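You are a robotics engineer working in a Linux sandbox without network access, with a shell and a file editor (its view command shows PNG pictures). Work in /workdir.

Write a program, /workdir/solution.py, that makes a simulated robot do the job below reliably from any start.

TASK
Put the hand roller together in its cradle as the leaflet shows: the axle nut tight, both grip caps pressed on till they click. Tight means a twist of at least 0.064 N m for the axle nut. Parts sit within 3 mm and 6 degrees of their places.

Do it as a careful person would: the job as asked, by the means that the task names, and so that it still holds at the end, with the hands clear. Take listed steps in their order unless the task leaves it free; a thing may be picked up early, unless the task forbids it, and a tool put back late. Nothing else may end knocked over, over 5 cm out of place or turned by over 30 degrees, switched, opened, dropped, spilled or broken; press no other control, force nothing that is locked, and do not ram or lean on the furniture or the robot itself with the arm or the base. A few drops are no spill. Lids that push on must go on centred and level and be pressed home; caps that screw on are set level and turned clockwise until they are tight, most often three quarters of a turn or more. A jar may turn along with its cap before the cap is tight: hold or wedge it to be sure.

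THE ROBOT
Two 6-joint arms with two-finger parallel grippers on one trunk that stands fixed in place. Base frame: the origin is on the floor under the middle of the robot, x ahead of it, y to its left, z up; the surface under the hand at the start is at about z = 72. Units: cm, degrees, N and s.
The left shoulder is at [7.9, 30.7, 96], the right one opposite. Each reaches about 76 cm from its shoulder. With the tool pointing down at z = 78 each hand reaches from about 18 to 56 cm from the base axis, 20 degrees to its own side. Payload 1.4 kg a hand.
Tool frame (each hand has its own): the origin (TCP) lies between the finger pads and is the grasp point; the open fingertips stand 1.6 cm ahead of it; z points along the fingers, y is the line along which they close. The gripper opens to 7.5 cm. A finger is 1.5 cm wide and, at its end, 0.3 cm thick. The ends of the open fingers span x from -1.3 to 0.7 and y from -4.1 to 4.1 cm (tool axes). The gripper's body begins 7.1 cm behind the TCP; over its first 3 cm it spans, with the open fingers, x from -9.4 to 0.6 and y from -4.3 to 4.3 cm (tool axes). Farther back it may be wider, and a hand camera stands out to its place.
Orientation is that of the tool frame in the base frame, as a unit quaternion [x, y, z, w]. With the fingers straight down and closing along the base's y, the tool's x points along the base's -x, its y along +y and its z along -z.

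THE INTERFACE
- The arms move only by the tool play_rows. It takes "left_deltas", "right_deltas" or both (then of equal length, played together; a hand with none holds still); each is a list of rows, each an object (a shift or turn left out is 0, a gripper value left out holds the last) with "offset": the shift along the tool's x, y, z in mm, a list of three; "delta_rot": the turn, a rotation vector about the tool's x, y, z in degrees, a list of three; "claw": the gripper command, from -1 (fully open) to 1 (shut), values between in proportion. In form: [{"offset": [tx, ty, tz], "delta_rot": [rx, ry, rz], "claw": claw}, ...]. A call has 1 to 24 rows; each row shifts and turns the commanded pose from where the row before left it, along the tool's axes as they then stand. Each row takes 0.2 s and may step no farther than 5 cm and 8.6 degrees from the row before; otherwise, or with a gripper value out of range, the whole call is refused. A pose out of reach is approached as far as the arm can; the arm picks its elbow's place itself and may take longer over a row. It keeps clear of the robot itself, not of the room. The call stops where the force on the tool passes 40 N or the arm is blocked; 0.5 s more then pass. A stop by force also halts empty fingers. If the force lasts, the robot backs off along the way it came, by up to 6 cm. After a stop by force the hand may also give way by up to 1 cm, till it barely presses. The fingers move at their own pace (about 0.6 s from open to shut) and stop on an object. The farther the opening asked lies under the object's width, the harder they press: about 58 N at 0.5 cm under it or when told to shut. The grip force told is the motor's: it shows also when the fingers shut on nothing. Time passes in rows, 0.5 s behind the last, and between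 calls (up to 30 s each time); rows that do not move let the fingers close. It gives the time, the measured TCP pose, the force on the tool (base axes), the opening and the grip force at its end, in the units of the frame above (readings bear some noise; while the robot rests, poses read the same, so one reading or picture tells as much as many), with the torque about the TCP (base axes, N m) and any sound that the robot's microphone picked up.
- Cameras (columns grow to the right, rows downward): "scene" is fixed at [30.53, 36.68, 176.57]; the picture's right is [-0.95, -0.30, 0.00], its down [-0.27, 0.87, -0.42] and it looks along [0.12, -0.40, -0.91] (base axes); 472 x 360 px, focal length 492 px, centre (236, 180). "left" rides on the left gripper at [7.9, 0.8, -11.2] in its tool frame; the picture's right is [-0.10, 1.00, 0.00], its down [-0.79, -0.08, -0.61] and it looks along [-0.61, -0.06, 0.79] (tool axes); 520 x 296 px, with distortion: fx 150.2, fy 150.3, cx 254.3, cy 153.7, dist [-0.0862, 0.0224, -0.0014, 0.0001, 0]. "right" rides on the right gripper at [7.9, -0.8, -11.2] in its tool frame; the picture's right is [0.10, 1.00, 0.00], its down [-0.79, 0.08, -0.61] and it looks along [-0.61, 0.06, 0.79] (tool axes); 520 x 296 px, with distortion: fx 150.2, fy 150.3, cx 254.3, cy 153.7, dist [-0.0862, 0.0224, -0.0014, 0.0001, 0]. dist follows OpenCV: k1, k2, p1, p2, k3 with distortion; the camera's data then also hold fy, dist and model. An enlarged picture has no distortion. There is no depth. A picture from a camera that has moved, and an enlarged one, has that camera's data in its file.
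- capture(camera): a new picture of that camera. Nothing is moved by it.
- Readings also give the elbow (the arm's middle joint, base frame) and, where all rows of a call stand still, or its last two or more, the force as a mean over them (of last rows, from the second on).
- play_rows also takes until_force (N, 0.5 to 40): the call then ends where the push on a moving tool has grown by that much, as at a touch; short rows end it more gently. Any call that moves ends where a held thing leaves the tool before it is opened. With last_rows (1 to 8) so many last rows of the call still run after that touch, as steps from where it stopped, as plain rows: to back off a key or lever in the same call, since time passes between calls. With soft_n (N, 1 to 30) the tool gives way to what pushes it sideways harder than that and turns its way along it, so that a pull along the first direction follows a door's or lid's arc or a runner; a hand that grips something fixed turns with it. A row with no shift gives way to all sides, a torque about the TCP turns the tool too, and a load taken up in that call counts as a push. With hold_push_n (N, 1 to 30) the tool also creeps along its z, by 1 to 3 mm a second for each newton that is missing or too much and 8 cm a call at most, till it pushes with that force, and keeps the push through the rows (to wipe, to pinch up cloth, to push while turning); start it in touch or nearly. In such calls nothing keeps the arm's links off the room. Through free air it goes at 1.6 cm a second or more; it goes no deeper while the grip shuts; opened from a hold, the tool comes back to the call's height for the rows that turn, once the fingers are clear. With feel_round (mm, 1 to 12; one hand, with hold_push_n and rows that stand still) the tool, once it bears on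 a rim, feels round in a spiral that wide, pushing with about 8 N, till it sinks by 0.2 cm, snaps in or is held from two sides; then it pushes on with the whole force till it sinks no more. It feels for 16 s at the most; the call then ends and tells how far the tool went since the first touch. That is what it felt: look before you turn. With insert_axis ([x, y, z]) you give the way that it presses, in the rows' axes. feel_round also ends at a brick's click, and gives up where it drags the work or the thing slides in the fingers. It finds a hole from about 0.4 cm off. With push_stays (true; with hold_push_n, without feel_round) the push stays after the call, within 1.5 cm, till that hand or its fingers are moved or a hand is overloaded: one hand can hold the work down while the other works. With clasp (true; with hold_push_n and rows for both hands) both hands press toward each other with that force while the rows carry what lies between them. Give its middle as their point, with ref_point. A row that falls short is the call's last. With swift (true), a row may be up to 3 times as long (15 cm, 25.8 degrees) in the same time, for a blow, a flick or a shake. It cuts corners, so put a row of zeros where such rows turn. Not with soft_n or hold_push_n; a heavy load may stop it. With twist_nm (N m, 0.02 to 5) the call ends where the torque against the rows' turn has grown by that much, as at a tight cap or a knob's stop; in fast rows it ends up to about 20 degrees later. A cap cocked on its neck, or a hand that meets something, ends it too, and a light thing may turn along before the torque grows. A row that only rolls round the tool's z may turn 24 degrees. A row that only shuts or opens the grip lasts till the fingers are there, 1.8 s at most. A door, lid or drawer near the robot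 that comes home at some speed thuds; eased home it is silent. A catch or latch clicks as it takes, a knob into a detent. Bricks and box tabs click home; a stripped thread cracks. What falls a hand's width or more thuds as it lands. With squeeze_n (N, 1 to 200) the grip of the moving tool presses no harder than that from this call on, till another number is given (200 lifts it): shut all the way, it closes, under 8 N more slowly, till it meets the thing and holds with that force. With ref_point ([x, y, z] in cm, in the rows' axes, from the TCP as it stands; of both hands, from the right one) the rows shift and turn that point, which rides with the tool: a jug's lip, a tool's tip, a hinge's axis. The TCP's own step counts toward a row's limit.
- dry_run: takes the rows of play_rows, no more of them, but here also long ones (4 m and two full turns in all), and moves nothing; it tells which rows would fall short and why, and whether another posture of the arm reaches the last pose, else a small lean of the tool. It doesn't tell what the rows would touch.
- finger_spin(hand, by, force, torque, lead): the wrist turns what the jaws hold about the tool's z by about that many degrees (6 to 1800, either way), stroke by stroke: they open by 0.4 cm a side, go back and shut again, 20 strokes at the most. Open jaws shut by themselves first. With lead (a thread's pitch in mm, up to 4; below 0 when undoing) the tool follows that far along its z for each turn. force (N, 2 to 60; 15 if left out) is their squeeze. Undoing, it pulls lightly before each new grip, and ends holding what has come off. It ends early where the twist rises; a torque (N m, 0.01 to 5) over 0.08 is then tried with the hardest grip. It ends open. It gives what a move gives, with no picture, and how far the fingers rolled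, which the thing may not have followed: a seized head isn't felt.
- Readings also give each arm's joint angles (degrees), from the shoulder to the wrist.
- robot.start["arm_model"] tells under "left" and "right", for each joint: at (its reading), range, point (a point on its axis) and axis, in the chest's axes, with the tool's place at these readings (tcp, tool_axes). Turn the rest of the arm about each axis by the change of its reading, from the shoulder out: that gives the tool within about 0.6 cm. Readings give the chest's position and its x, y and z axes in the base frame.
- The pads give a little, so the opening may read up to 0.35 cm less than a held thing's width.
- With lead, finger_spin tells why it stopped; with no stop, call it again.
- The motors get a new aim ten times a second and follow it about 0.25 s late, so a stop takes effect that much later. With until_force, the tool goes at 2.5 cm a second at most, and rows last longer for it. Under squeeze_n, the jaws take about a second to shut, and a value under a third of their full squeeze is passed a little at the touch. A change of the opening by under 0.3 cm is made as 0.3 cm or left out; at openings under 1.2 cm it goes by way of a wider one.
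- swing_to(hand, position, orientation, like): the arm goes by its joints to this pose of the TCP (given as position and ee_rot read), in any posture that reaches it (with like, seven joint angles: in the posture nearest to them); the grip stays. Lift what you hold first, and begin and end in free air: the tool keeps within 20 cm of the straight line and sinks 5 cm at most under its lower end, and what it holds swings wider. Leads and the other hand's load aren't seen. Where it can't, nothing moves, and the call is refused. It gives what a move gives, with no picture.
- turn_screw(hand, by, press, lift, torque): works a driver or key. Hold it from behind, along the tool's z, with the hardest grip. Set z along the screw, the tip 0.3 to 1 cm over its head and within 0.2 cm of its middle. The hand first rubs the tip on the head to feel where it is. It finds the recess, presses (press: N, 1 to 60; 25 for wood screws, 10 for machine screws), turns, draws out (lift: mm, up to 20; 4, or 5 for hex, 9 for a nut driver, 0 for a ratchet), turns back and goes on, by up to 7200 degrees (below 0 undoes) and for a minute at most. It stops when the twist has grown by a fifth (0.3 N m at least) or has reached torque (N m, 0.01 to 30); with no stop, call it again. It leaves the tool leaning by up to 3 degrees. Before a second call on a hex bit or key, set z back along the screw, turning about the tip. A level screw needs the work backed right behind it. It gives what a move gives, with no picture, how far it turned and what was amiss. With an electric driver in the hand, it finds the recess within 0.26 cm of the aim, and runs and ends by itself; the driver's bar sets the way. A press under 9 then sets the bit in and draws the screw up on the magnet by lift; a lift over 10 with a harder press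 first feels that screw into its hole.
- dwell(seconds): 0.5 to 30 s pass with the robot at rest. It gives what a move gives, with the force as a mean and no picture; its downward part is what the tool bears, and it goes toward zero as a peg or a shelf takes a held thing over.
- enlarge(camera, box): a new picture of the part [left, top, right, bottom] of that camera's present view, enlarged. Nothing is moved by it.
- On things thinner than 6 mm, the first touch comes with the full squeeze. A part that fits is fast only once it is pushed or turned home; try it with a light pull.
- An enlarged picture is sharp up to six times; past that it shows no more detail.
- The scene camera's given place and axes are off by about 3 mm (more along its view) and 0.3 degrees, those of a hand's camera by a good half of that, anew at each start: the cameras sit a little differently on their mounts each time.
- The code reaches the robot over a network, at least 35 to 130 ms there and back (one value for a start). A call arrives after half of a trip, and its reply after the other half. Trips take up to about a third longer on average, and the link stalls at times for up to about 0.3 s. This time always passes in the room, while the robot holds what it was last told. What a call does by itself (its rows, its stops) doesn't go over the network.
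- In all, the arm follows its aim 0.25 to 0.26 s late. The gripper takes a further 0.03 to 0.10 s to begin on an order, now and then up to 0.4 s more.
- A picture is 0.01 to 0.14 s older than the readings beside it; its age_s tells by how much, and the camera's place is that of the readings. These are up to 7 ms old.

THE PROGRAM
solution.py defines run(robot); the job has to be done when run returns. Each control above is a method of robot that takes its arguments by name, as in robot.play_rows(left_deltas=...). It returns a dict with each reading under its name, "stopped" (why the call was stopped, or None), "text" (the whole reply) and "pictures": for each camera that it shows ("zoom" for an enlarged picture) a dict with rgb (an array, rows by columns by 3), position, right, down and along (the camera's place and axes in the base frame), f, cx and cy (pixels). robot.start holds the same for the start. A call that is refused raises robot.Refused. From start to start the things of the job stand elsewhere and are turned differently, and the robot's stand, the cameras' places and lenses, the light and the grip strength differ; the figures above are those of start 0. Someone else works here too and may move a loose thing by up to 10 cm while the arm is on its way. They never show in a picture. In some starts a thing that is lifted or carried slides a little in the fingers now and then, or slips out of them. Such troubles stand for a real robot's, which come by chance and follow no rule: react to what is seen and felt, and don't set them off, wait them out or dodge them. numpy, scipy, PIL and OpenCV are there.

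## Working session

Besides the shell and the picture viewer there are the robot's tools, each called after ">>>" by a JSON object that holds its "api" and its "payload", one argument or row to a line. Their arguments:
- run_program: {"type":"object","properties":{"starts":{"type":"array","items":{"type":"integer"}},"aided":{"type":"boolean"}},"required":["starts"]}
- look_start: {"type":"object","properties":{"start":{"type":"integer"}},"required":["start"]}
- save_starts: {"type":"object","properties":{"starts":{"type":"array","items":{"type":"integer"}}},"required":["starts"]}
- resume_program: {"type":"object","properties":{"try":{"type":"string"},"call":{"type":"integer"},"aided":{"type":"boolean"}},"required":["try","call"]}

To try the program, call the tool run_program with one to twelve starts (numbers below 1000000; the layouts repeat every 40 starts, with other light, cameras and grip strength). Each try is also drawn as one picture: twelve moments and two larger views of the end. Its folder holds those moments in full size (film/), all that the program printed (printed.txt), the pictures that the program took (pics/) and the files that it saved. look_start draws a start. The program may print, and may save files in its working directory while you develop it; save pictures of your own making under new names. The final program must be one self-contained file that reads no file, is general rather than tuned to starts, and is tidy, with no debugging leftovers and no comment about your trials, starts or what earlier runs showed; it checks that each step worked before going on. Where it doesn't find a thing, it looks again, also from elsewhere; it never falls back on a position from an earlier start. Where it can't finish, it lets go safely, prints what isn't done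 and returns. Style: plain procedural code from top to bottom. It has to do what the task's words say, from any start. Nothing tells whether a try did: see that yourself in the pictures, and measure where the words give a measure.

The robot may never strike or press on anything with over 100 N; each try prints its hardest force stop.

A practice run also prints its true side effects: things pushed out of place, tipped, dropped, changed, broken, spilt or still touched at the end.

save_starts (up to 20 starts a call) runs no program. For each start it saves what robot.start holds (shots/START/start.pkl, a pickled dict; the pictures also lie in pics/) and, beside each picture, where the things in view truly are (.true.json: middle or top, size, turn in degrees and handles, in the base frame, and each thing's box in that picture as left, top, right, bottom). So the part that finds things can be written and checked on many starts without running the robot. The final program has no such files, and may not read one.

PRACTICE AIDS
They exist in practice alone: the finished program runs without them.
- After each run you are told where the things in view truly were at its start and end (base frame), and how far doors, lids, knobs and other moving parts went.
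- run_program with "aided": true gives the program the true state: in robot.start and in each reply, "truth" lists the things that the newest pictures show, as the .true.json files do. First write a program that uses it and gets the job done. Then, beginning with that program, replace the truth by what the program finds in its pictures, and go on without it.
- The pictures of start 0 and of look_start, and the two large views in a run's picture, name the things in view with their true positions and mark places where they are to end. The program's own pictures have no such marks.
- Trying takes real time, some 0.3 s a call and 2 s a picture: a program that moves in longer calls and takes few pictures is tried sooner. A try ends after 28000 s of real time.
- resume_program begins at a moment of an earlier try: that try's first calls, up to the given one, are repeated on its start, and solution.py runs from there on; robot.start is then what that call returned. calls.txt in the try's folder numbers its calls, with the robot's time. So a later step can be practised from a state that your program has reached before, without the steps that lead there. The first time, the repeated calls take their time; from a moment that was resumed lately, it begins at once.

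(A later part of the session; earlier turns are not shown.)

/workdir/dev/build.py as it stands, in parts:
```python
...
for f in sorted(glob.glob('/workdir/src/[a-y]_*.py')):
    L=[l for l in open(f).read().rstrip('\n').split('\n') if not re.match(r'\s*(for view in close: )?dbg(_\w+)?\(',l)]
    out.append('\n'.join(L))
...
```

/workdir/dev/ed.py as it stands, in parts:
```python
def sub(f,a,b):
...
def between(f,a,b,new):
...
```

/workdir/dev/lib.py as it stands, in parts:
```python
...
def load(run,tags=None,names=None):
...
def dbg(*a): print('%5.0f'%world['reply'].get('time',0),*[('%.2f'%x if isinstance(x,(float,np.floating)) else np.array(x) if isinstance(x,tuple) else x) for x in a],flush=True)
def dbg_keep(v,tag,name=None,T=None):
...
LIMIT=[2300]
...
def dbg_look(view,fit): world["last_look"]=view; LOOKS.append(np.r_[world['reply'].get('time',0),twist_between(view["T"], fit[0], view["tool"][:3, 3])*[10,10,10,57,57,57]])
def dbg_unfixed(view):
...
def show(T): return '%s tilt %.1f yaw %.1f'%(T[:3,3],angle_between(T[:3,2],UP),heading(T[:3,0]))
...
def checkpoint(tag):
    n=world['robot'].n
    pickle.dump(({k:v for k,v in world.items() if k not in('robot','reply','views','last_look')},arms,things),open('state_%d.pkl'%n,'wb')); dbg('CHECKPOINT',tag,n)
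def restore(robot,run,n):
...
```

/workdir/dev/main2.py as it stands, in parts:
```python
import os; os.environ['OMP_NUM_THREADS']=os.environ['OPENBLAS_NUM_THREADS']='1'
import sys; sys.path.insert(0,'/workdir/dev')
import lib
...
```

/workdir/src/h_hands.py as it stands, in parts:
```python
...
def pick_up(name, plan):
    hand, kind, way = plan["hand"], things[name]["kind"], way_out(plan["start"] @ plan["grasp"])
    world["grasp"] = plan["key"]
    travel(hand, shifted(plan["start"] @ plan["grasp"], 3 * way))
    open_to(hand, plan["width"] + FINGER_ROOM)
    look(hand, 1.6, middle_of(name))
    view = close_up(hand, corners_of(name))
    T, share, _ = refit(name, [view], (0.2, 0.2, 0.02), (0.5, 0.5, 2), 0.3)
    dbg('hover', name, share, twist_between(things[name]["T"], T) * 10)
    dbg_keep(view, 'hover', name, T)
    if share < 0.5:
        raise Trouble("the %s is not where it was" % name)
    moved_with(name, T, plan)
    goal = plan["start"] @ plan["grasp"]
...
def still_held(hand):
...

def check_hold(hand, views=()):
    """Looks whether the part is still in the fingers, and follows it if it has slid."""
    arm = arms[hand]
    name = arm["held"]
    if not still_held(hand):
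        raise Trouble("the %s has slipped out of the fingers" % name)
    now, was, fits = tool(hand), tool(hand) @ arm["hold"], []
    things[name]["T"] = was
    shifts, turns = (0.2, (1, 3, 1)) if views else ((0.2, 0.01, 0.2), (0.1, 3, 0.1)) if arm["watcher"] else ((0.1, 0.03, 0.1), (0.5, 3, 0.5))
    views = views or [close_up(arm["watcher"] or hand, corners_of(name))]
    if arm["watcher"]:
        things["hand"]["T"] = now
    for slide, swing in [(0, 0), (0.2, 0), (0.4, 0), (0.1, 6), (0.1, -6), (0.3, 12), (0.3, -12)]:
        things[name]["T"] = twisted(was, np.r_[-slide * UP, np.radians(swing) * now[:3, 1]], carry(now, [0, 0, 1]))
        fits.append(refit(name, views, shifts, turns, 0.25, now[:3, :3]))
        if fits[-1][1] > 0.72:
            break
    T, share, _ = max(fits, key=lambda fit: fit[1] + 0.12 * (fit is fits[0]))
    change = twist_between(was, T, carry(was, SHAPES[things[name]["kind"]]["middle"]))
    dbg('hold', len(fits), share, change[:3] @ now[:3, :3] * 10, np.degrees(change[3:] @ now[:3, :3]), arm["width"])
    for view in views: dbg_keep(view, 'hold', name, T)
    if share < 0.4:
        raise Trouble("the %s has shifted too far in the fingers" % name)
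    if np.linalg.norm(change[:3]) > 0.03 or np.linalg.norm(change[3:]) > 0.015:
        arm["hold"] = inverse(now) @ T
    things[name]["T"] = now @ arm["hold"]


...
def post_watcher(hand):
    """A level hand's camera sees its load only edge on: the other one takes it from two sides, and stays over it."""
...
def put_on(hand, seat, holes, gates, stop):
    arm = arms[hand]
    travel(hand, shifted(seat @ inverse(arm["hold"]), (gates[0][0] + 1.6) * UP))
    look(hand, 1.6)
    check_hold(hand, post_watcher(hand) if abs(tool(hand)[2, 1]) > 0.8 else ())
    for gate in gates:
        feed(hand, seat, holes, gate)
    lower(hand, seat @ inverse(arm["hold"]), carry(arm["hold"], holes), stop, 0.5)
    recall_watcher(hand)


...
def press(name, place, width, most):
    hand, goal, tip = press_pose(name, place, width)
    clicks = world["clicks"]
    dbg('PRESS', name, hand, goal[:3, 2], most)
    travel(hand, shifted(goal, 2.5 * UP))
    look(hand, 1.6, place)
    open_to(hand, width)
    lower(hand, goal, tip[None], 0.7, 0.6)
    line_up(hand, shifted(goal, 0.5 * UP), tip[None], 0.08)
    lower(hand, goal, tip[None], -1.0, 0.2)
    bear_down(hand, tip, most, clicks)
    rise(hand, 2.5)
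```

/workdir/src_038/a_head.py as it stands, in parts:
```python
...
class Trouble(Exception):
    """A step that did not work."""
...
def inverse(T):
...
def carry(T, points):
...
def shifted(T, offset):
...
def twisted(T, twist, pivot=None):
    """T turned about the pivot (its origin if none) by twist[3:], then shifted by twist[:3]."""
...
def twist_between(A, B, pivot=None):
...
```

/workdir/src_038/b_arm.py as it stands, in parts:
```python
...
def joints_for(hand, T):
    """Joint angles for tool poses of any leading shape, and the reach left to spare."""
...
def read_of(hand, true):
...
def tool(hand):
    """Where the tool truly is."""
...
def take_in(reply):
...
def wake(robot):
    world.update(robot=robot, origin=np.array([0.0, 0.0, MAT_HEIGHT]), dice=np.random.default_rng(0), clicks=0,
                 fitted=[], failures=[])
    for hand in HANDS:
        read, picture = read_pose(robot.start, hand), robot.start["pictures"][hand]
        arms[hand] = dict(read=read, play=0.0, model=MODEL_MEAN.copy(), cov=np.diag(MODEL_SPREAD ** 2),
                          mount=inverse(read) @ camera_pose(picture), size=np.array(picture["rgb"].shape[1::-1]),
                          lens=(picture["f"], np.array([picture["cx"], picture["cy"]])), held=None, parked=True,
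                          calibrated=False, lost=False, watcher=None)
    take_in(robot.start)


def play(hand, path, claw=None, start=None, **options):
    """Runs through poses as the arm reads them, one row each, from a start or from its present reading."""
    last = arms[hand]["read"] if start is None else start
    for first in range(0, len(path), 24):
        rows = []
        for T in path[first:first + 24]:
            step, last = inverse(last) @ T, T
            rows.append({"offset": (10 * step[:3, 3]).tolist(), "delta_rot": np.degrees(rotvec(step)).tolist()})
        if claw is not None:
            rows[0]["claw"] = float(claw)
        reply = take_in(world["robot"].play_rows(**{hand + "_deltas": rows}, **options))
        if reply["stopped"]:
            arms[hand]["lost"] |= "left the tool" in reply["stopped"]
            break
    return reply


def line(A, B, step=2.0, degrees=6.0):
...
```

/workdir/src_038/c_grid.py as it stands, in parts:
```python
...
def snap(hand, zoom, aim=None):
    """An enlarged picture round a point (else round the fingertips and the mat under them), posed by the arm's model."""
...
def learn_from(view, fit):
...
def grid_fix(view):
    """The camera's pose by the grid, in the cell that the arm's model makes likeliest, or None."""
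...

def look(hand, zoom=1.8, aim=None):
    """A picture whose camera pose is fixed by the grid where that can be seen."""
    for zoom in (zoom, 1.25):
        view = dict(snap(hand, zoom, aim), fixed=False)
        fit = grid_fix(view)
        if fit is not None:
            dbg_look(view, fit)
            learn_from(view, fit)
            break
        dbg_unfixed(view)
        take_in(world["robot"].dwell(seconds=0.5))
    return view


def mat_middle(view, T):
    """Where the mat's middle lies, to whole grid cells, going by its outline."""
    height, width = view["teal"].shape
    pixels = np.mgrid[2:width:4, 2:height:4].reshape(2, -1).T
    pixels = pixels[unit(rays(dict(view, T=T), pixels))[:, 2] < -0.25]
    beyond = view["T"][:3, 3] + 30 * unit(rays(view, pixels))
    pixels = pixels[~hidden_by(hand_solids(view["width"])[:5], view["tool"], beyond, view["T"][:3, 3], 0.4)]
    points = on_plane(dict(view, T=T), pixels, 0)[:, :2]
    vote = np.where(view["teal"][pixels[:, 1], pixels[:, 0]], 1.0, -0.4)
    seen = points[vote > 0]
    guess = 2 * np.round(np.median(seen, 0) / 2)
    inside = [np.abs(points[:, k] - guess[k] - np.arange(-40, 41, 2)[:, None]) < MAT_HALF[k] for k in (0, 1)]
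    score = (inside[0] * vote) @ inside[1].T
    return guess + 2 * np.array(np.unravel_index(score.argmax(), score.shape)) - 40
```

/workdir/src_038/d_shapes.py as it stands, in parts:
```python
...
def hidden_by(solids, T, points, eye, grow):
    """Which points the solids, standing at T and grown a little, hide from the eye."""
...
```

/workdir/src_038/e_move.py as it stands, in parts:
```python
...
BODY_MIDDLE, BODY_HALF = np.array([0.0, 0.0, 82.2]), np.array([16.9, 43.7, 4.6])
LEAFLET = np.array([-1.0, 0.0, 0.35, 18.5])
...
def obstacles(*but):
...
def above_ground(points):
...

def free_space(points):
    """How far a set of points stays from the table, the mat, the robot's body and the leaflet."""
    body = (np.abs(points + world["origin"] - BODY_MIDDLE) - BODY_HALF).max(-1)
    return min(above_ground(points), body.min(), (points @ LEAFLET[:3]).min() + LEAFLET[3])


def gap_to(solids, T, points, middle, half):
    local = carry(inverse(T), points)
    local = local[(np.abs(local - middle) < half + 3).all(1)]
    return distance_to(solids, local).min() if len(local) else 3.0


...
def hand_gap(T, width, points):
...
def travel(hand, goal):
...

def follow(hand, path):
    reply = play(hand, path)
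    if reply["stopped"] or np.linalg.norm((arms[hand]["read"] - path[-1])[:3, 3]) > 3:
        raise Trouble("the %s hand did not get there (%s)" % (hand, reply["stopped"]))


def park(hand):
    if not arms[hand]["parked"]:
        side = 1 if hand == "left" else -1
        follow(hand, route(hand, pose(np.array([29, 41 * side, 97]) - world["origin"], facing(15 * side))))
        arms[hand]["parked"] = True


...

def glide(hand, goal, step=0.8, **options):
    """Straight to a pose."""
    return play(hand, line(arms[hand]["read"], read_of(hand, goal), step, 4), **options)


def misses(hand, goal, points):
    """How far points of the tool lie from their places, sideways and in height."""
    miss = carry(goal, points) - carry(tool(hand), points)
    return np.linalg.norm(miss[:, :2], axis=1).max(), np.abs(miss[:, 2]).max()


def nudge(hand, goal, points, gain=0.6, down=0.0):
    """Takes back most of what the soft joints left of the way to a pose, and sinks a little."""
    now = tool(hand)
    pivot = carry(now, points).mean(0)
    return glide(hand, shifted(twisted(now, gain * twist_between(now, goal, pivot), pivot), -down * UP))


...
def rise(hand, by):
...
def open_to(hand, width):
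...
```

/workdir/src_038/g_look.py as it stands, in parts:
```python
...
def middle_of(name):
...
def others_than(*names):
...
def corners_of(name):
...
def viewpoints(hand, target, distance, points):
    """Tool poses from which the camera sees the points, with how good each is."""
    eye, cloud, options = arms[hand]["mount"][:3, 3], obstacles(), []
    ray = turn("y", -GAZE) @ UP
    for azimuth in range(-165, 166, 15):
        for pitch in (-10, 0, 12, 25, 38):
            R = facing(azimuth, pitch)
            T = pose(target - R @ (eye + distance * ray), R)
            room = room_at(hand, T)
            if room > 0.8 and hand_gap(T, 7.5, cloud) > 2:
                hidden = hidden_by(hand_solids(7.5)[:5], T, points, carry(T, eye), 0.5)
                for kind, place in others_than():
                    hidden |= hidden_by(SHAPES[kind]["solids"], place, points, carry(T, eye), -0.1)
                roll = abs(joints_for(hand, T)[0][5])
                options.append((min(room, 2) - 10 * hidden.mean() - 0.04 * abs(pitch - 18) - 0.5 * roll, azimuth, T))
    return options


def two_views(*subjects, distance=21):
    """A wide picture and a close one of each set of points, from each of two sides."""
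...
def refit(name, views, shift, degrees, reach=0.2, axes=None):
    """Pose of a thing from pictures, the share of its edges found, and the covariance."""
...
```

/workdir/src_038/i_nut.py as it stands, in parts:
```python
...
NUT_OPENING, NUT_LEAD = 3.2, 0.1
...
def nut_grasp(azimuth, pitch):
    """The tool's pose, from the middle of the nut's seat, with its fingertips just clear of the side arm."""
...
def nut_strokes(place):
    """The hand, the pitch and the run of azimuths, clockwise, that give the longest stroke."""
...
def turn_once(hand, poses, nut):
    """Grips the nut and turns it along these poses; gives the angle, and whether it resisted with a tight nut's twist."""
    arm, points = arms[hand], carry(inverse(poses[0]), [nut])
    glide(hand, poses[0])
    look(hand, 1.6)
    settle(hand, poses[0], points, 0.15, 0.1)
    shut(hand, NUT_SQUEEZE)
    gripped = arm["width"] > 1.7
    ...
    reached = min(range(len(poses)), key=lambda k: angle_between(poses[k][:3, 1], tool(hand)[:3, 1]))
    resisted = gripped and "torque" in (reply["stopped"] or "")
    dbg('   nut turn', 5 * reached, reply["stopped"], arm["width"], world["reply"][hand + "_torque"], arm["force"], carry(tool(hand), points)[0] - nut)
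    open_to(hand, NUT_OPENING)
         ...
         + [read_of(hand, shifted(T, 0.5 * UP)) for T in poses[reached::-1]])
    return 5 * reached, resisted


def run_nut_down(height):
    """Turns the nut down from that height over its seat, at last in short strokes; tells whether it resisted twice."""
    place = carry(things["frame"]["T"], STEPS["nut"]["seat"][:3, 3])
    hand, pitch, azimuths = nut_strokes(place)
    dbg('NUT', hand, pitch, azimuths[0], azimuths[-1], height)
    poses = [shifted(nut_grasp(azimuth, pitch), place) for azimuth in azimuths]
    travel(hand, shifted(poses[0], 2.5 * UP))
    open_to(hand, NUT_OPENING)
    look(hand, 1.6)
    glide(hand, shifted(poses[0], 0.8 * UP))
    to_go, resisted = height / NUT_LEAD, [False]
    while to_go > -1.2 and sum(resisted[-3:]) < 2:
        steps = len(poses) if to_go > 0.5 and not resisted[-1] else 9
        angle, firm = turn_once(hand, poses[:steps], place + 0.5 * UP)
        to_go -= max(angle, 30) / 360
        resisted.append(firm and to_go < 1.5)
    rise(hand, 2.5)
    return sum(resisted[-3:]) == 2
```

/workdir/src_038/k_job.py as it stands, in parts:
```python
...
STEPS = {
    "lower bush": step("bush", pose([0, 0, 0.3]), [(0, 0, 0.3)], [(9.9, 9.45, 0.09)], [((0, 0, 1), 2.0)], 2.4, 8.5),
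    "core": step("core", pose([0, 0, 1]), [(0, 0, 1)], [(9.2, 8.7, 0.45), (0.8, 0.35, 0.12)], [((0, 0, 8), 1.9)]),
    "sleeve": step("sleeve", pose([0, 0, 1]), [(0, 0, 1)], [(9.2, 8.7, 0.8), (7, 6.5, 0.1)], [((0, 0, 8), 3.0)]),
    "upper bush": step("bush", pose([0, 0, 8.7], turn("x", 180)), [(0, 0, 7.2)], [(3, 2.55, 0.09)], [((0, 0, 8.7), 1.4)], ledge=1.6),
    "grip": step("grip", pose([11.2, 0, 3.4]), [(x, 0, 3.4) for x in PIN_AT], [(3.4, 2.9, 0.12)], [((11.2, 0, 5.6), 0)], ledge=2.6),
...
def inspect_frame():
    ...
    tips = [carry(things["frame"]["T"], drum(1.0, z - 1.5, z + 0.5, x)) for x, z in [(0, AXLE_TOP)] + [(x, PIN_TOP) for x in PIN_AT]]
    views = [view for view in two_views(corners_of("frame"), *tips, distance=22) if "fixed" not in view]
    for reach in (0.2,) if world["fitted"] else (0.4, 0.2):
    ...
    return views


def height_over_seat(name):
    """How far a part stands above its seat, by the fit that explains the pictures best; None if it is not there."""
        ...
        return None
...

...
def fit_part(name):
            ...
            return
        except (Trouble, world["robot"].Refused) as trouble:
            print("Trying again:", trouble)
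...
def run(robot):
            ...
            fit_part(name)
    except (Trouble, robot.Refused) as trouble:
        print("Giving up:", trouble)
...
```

```bash
cd /workdir; awk '$1>690 && $1<760' runs/039_start3/printed.txt | cut -c1-110 | tail -42; cd dev; python3 view.py 039_start3 hold sleeve 2:14
```

```text
  696    low 6.88 lag 0.88 [ 3.36 -1.06] [-2.2 -0.1  1.5] 3.68
  696 hold 1 0.81 [ 0.49 -0.   -1.14] [-0.13  3.43  0.14] 3.68
  696 caught at [ 0.13 -0.02] [ 0.03 -0.03] [ 0.34 -0.11  6.88] [ 0.06 -0.01  6.91]
  704 lined up [0.06 0.  ]
  705    low 7.20 lag 0.00 [-0.53 -0.1 ] [-0.3 -0.2 -0.6] 3.68
  706    low 7.20 lag 0.20 [-0.46 -0.22] [ 1.2 -0.9 -0.5] 3.68
  707    low 7.25 lag 0.45 [ 1.26 -0.32] [-9.7  3.4  1.3] 3.68
  708    low 7.28 lag 0.68 [ 1.37 -0.45] [-5.1  1.6  0.7] 3.68
  708    low 7.19 lag 0.30 [1.81 0.56] [ 5.5 -1.7  0.1] 3.68
  709    low 6.97 lag 0.28 [1.25 0.22] [0.9 0.2 3.1] 3.68
  710    low 6.98 lag 0.49 [ 1.39 -0.38] [-1.6  0.6  0.1] 3.68
  711    low 6.96 lag 0.67 [1.75 0.01] [-3.   0.5  1.1] 3.68
  712    low 7.00 lag 0.91 [ 2.8  -0.61] [ 7.3 -2.6 -0.5] 3.68
  712 hold 1 0.79 [ 0.39  0.03 -0.52] [-0.12  0.04  0.16] 3.68
  712 caught at [0.1  0.03] [-0.02  0.01] [ 0.28 -0.06  7.  ] [ 0.2  -0.02  7.  ]
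  725 lined up [0.04 0.06]
  726    low 7.36 lag -0.30 [ 0.82 -0.03] [-7.4  2.1  0.3] 3.68
  727    low 7.36 lag -0.10 [ 1.17 -0.  ] [-0.7 -0.3  0.7] 3.68
  728    low 7.24 lag 0.00 [ 1.1  -0.34] [-1.8  1.8  1. ] 3.68
  728    low 7.24 lag 0.20 [ 1.08 -0.34] [-0.1  0.7  1.4] 3.68
  729    low 7.14 lag 0.30 [ 1.31 -0.36] [-0.2 -0.4  0.3] 3.68
  730    low 7.03 lag 0.30 [ 0.73 -0.73] [-2.3  2.   0.8] 3.68
  731    low 6.73 lag 0.21 [ 1.02 -0.38] [ 0.4 -0.6 -0.1] 3.68
  732    low 6.60 lag 0.28 [ 0.91 -0.24] [-0.6  0.2  0.6] 3.68
  732    low 6.44 lag 0.27 [-0.24  0.06] [-3.8  1.9  2.7] 3.68
  732 hold 1 0.77 [ 0.02 -0.05  0.02] [ 0.15  0.02 -0.21] 3.68
  733    low 5.78 lag 0.00 [-2.19  0.52] [-3.   1.3  0.4] 3.68
  734    low 5.35 lag 0.07 [0.13 0.19] [ 1.9 -0.9  2.2] 3.68
  735    low 4.78 lag 0.01 [-0.22  0.17] [-1.9  1.   0.9] 3.68
  736    low 4.44 lag 0.16 [-0.6 -0.2] [-0.3  0.2  0.8] 3.68
  737    low 3.82 lag 0.04 [-0.02  0.04] [ 0.2 -0.3 -0.6] 3.68
  738    low 3.39 lag 0.11 [ 0.05 -0.47] [-0.3 -0.6  0.5] 3.68
  738    low 2.94 lag 0.16 [ 0.29 -0.34] [ 8.3 -3.6 -2.2] 3.68
  739    low 2.44 lag 0.16 [0.49 0.06] [-1.1  1.2  1.7] 3.68
  740    low 1.87 lag 0.09 [-0.11  0.28] [0.1 0.2 0.9] 3.68
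  741    low 1.35 lag 0.07 [-0.39  0.42] [ 2.9 -0.1  0.2] 3.68
  742    low 0.84 lag 0.06 [-0.27 -1.15] [ 3.  -0.4  1.6] 3.68
  743    low 0.46 lag 0.18 [-0.21 -0.1 ] [0.4 0.2 0.6] 3.68
  744    low -0.05 lag 0.03 [-1.26  0.24] [-7.   1.9  1.8] 3.68
  757 frame 0.73 [ 5.6   5.93 -0.01] tilt 0.6 yaw -90.4
  757 seated sleeve [0.77 0.78 0.43 0.35 0.33 0.37 0.34 0.35 0.32 0.  ] [-0.04  0.01  0.02]
  757 CHECKPOINT upper bush 848
12
```

View /workdir/pics/a.png

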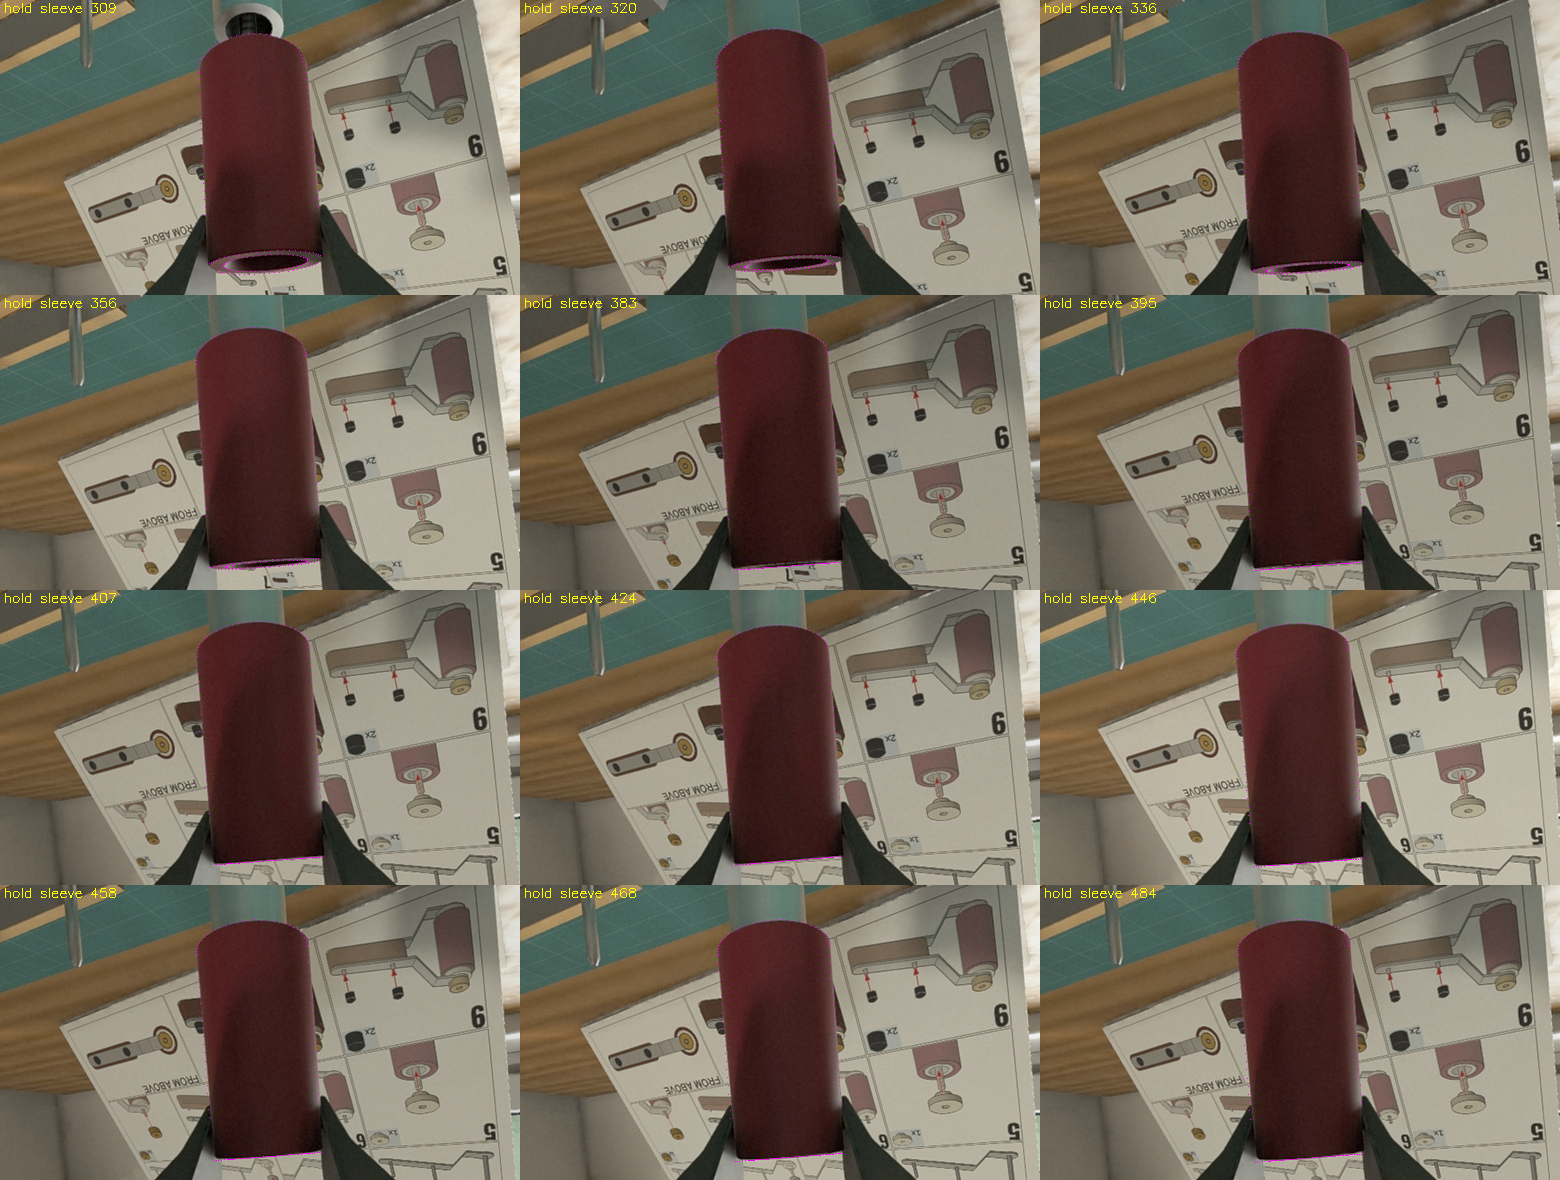

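```bash
cd /workdir; cp -r src src_044; cat > /tmp/e1.py <<'E'
import sys; sys.path.insert(0,'/workdir/dev')
from ed import *
# --- moving
f='src/e_move.py'
between(f,'def free_space(points):','def gap_to(','''def off_body(points):
    return (np.abs(points + world["origin"] - BODY_MIDDLE) - BODY_HALF).max(-1).min()


def free_space(points):
    """How far a set of points stays from the table, the mat, the robot's body and the leaflet."""
    return min(above_ground(points), off_body(points), (points @ LEAFLET[:3]).min() + LEAFLET[3])


''')
between(f,'def follow(hand, path):','def park(hand):','''def approach(hand, goal, width):
    """Travels to a pose and sets the fingers' opening: beforehand, if setting it there could touch something."""
    points = obstacles()
    gaps = [hand_gap(goal, opening, points) for opening in np.linspace(width, arms[hand]["width"], 7)]
    if min(gaps) < min(gaps[0], 1.5) - 0.05:
        open_to(hand, width)
        travel(hand, goal)
    else:
        travel(hand, goal)
        open_to(hand, width)


def follow(hand, path):
    """Runs through readings, slowly where the arm is stretched out and would be set swaying."""
    rows = []
    for A, B in zip([arms[hand]["read"]] + path, path):
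        slowness = np.interp(np.degrees(joints_for(hand, B)[0][2]), [40, 65], [3, 1])
        rows += line(A, B, 2.7 / slowness, 7.6 / slowness)
    reply = play(hand, rows)
    if reply["stopped"] or np.linalg.norm((arms[hand]["read"] - path[-1])[:3, 3]) > 3:
        raise Trouble("the %s hand did not get there (%s)" % (hand, reply["stopped"]))


''')
between(f,'def glide(hand, goal','def misses(','''def glide(hand, goal):
    """Straight to a pose; eases off and gives up where the aim has run far ahead of the hand sideways."""
    arm, aim = arms[hand], read_of(hand, goal)
    ahead = arm["ahead"]
    if not play(hand, line(arm["read"], aim, 0.8, 4))["stopped"]:
        arm["ahead"] = ahead + (aim - arm["read"])[:3, 3] * [1, 1, 0]
    dbg_ahead(hand)
    if np.linalg.norm(arm["ahead"]) > 2.2:
        play(hand, line(arm["read"], shifted(arm["read"], -arm["ahead"]), 0.8))
        raise Trouble("the %s hand is held back by something" % hand)


''')
sub(f,'''    return glide(hand, shifted(twisted(now, gain''','''    glide(hand, shifted(twisted(now, gain''')
f='src/b_arm.py'
sub(f,'''calibrated=False, lost=False, watcher=None)''','''calibrated=False, lost=False, watcher=None, ahead=np.zeros(3))''')
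sub(f,'''    last = arms[hand]["read"] if start is None else start
''','''    last, arms[hand]["ahead"] = arms[hand]["read"] if start is None else start, np.zeros(3)
''')
# --- looking
f='src/c_grid.py'
between(f,'def look(hand, zoom','def mat_middle(','''def look(hand, zoom=1.8, aim=None):
    """A picture whose camera pose is fixed by the grid where that can be seen; a surprise has to be seen twice."""
    expected, zooms = tool(hand) @ arms[hand]["mount"], [zoom, 1.25]
    for count in range(7):
        view = dict(snap(hand, zooms[0], aim), fixed=False)
        fit = grid_fix(view)
        if fit is None:
            dbg_unfixed(view)
            zooms.reverse()
            if count > 2:
                break
        else:
            surprise, expected = twist_between(expected, fit[0], view["tool"][:3, 3]), fit[0]
            if np.linalg.norm(surprise[:3]) < 0.3 and np.linalg.norm(surprise[3:]) < np.radians(0.6):
                dbg_look(view, fit)
                learn_from(view, fit)
                break
            dbg('surprise', hand, count, surprise * [10, 10, 10, 57, 57, 57])
        take_in(world["robot"].dwell(seconds=0.8))
    return view


''')
f='src/g_look.py'
sub(f,'''            if room > 0.8 and hand_gap(T, 7.5, cloud) > 2:
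''','''            if room > 0.8 and off_body(np.linspace(carry(T, eye), points, 20)) > 0.8 and hand_gap(T, 7.5, cloud) > 2:
''')
sub(f,'min(room, 2) - 10','min(room, 3) - 10')
# --- hands
f='src/h_hands.py'
sub(f,'''    travel(hand, shifted(plan["start"] @ plan["grasp"], 3 * way))
    open_to(hand, plan["width"] + FINGER_ROOM)
''','''    approach(hand, shifted(plan["start"] @ plan["grasp"], 3 * way), plan["width"] + FINGER_ROOM)
''')
sub(f,'''    travel(hand, shifted(goal, 2.5 * UP))
    look(hand, 1.6, place)
    open_to(hand, width)
''','''    approach(hand, shifted(goal, 2.5 * UP), width)
    look(hand, 1.6, place)
''')
between(f,'def check_hold(hand, views=()):','    now, was, fits =','''def check_hold(hand, from_two_sides=False):
    """Looks whether the part is still in the fingers, and follows it if it has slid."""
    name = arms[hand]["held"]
    if not still_held(hand):
        raise Trouble("the %s has slipped out of the fingers" % name)
    for count in range(3 if from_two_sides or arms[hand]["watcher"] else 1):
        if refit_hold(hand, post_watcher(hand) if from_two_sides or count else ()):
            return
    raise Trouble("the %s has shifted too far in the fingers" % name)


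def refit_hold(hand, views):
    """Takes the part's pose in the fingers from these views, else from a new one; tells whether it was made out."""
    arm = arms[hand]
    name = arm["held"]
''')
sub(f,'''    if share < 0.4:
        raise Trouble("the %s has shifted too far in the fingers" % name)
    if np.linalg.norm(change[:3]) > 0.03 or np.linalg.norm(change[3:]) > 0.015:
        arm["hold"] = inverse(now) @ T
    things[name]["T"] = now @ arm["hold"]
''','''    if share > 0.4 and (np.linalg.norm(change[:3]) > 0.03 or np.linalg.norm(change[3:]) > 0.015):
        arm["hold"] = inverse(now) @ T
    things[name]["T"] = now @ arm["hold"]
    return share > 0.4
''')
sub(f,'''check_hold(hand, post_watcher(hand) if abs(tool(hand)[2, 1]) > 0.8 else ())''','''check_hold(hand, abs(tool(hand)[2, 1]) > 0.8)''')
# --- nut
f='src/i_nut.py'
sub(f,'''gives the angle, and whether it resisted with a tight nut's twist."""''','''gives the angle, the twist at the end and what stopped it."""''')
sub(f,'''    resisted = gripped and "torque" in (reply["stopped"] or "")
''','')
sub(f,'''    return 5 * reached, resisted
''','''    return (5 * reached, reply[hand + "_torque"][2], reply["stopped"] or "") if gripped else (0, 0.0, "")
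''')
s=open(f).read(); i=s.index('def run_nut_down')
open(f,'w').write(s[:i]+'''def run_nut_down(height):
    """Turns the nut down from that height over its seat, at last in short strokes; tells whether it came tight.

    The joints' friction can feign a tight nut's twist, and the fingers can slide on a tight nut
    before they feel it, so it has to hold out against most of several strokes."""
    place = carry(things["frame"]["T"], STEPS["nut"]["seat"][:3, 3])
    hand, pitch, azimuths = nut_strokes(place)
    dbg('NUT', hand, pitch, azimuths[0], azimuths[-1], height)
    poses = [shifted(nut_grasp(azimuth, pitch), place) for azimuth in azimuths]
    approach(hand, shifted(poses[0], 2.5 * UP), NUT_OPENING)
    look(hand, 1.6)
    glide(hand, shifted(poses[0], 0.8 * UP))
    to_go, free_twist, felt, held_out = height / NUT_LEAD, 0.15, [False], [False]
    while to_go > -2 and not (sum(held_out[-6:]) >= 4 and any(felt[-6:])):
        short = to_go < 0.5 or held_out[-1]
        angle, twist, stop = turn_once(hand, poses[:9] if short else poses, place + 0.5 * UP)
        to_go -= max(angle, 30) / 360
        free_twist = max(free_twist, twist) if to_go > 1.5 else free_twist
        felt.append(to_go < 1.5 and ("torque" in stop or twist > free_twist + 0.08))
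        held_out.append(felt[-1] or short and "left the tool" in stop)
        dbg('   to go', to_go, felt[-1], held_out[-1])
    rise(hand, 2.5)
    return to_go > -2 or sum(felt) >= 3
''')
# --- frame
f='src/k_job.py'
between(f,'''    views = [view for view in two_views(corners_of("frame")''','def height_over_seat','''    for distance in (22, 25, 19):
        views = [view for view in two_views(corners_of("frame"), *tips, distance=distance) if "fixed" not in view]
        was = things["frame"]["T"]
        for reach in (0.2,) if world["fitted"] else (0.4, 0.2):
            things["frame"]["T"], share, _ = refit("frame", views, (0.1, 0.1, 0.03), (0.2, 0.5, 0.5), reach)
        dbg('frame', share, show(things["frame"]["T"]))
        dbg_keep(views[0], 'two', 'frame', things["frame"]["T"])
        if share > 0.5:
            break
        things["frame"]["T"] = was if share < 0.35 else things["frame"]["T"]
    return views


''')
E
python3 /tmp/e1.py; cat >> dev/lib.py <<'E'
def dbg_ahead(hand):
    if np.linalg.norm(arms[hand]['ahead'])>1.4: dbg('AHEAD',hand,arms[hand]['ahead'],arms[hand]['force'])
E
grep -n "glide(" src/*.py | grep -v "def " | cut -c1-140; cat dev/main2.py; sed -n '/^def restore/,$p' dev/lib.py; python3 -c "
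import sys; sys.path.insert(0,'dev')
import lib"
```

```text
src/e_move.py:158:    glide(hand, shifted(twisted(now, gain * twist_between(now, goal, pivot), pivot), -down * UP))
src/e_move.py:173:        glide(hand, goal)
src/h_hands.py:31:        glide(hand, shifted(goal, height * way))
src/h_hands.py:153:        glide(hand, shifted(tool(hand), 1.1 * UP))
src/h_hands.py:226:        glide(hand, shifted(tool(hand), 3.2 * way_out(tool(hand))))
src/i_nut.py:35:    glide(hand, poses[0])
src/i_nut.py:61:    glide(hand, shifted(poses[0], 0.8 * UP))
import os; os.environ['OMP_NUM_THREADS']=os.environ['OPENBLAS_NUM_THREADS']='1'
import sys; sys.path.insert(0,'/workdir/dev')
import lib
from lib import *
import traceback,resource
CFG=dict(resume=None,after=None)
whole=lib.run
_fit=lib.fit_part
def fit_part(n):
    if n not in CFG.get('skip',()): _fit(n)
lib.fit_part=fit_part
def run(robot):
    t=time.time()
    try:
        if CFG['resume']:
            restore(robot,*CFG['resume'])
            if CFG['after']: CFG['after']()
            else:
                for n in STEPS:
                    if n not in world['fitted']: fit_part(n)
                withdraw()
        else: whole(Counted(robot))
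    except Exception: traceback.print_exc(file=sys.stdout,limit=-4)
    print('REAL %.0f CPU %.0f MEM %d'%(time.time()-t,time.process_time(),resource.getrusage(0).ru_maxrss//1000))
    save(); print(' \n'*1200)
def restore(robot,run,n):
    w,a,t=pickle.load(open('/workdir/runs/%s/state_%d.pkl'%(run,n),'rb'))
    world.update(w); arms.update(a); things.update(t); world['robot']=Counted(robot,n); world['reply']={}
    for a in arms.values(): a.setdefault('watcher',None)
    take_in(robot.start)
def dbg_frame(hand):
    n=arms[hand]['held']; things[n]['T']=tool(hand)@arms[hand]['hold']; C=corners_of(n)
    v=close_up(hand,np.r_[C,C-2*UP]); F=things['frame']['T']
    G,s,_=fit_shape([v],SHAPES['frame'],F,spread_of((0.15,.15,.05),0.01),others_than('frame','fixtures'),0.25); dbg_keep(v,'gate','frame',G)
    return 'frame seen %s %.2f'%((G-F)[:3,3]*10,s)
def dbg_ahead(hand):
    if np.linalg.norm(arms[hand]['ahead'])>1.4: dbg('AHEAD',hand,arms[hand]['ahead'],arms[hand]['force'])
```

```bash
cd /workdir; cat > /tmp/e2.py <<'E'
import sys; sys.path.insert(0,'/workdir/dev')
from ed import *
sub('src/b_arm.py','''                 fitted=[], failures=[])''','''                 fitted=[], failures=[], mishaps=(Trouble, ValueError, robot.Refused))''')
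f='src/k_job.py'
s=open(f).read().replace('except (Trouble, world["robot"].Refused) as trouble:','except world["mishaps"] as trouble:').replace('except (Trouble, robot.Refused) as trouble:','except world["mishaps"] as trouble:')
open(f,'w').write(s)
sub('dev/lib.py',"for a in arms.values(): a.setdefault('watcher',None)","world['mishaps']=(Trouble,ValueError,robot.Refused)\n    for a in arms.values(): a.setdefault('watcher',None); a.setdefault('ahead',np.zeros(3))")
sub('dev/lib.py',"if k not in('robot','reply','views','last_look')","if k not in('robot','reply','views','last_look','mishaps')")
sub('dev/build.py',r"(for view in close: )?",r"(for view in \w+: )?")
E
python3 /tmp/e2.py; python3 dev/build.py /tmp/sol.py; python3 -m pyflakes /tmp/sol.py; nproc; free -g | head -2
cat > solution.py <<'E'
import sys; sys.path.insert(0,'/workdir/dev')
from main2 import *
LIMIT[0]=3600
E
cat > /tmp/t1.py <<'E'
import sys; sys.path.insert(0,'/workdir/dev')
from lib import *
w,a,t=pickle.load(open(sorted(glob.glob('/workdir/runs/039_start2/state_*.pkl'),key=lambda f:int(f.split('_')[-1][:-4]))[0],'rb'))
world.update(w); arms.update(a); things.update(t)
for n in things:
    if n!='fixtures': print(n,middle_of(n),[len(viewpoints(h,middle_of(n),21,corners_of(n)[::4])) for h in HANDS])
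E
python3 /tmp/t1.py
```

```text
2071 lines
2
               total        used        free      shared  buff/cache   available
Mem:               3           0           3           0           0           3
frame [ 5.48 -1.73  5.04] [56, 52]
sleeve [-11.42  12.19   3.5 ] [49, 29]
core [-9.93 -2.    3.5 ] [52, 48]
grip [-1.82  5.87  1.09] [48, 39]
arm [ 1.9  34.21  1.76] [69, 0]
lower bush [-13.92  20.28   0.74] [10, 2]
upper bush [ 3.51 23.99  0.77] [71, 1]
nut [-16.23 -15.42   0.51] [9, 6]
near cap [ -1.62 -22.22   0.61] [11, 67]
far cap [  0.07 -14.63   0.62] [31, 69]
python3.13: No module named pyflakes
```

```bash
cd /workdir; cat > /tmp/e3.py <<'E'
import sys; sys.path.insert(0,'/workdir/dev')
from ed import *
f='src/e_move.py'
sub(f,'- BODY_HALF).max(-1).min()','- BODY_HALF).max(-1)')
sub(f,'off_body(points), (points','off_body(points).min(), (points')
f='src/g_look.py'
sub(f,'off_body(np.linspace(carry(T, eye), points, 20)) > 0.8 and ','')
sub(f,'''                for kind, place in others_than():
                    hidden |= hidden_by(SHAPES''','''                hidden |= off_body(np.linspace(carry(T, eye), points, 20)).min(0) < 0.8
                for kind, place in others_than():
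                    hidden |= hidden_by(SHAPES''')
E
python3 /tmp/e3.py; python3 /tmp/t1.py | tail -5
```

```text
lower bush [-13.92  20.28   0.74] [12, 2]
upper bush [ 3.51 23.99  0.77] [71, 1]
nut [-16.23 -15.42   0.51] [12, 10]
near cap [ -1.62 -22.22   0.61] [11, 67]
far cap [  0.07 -14.63   0.62] [31, 69]
```

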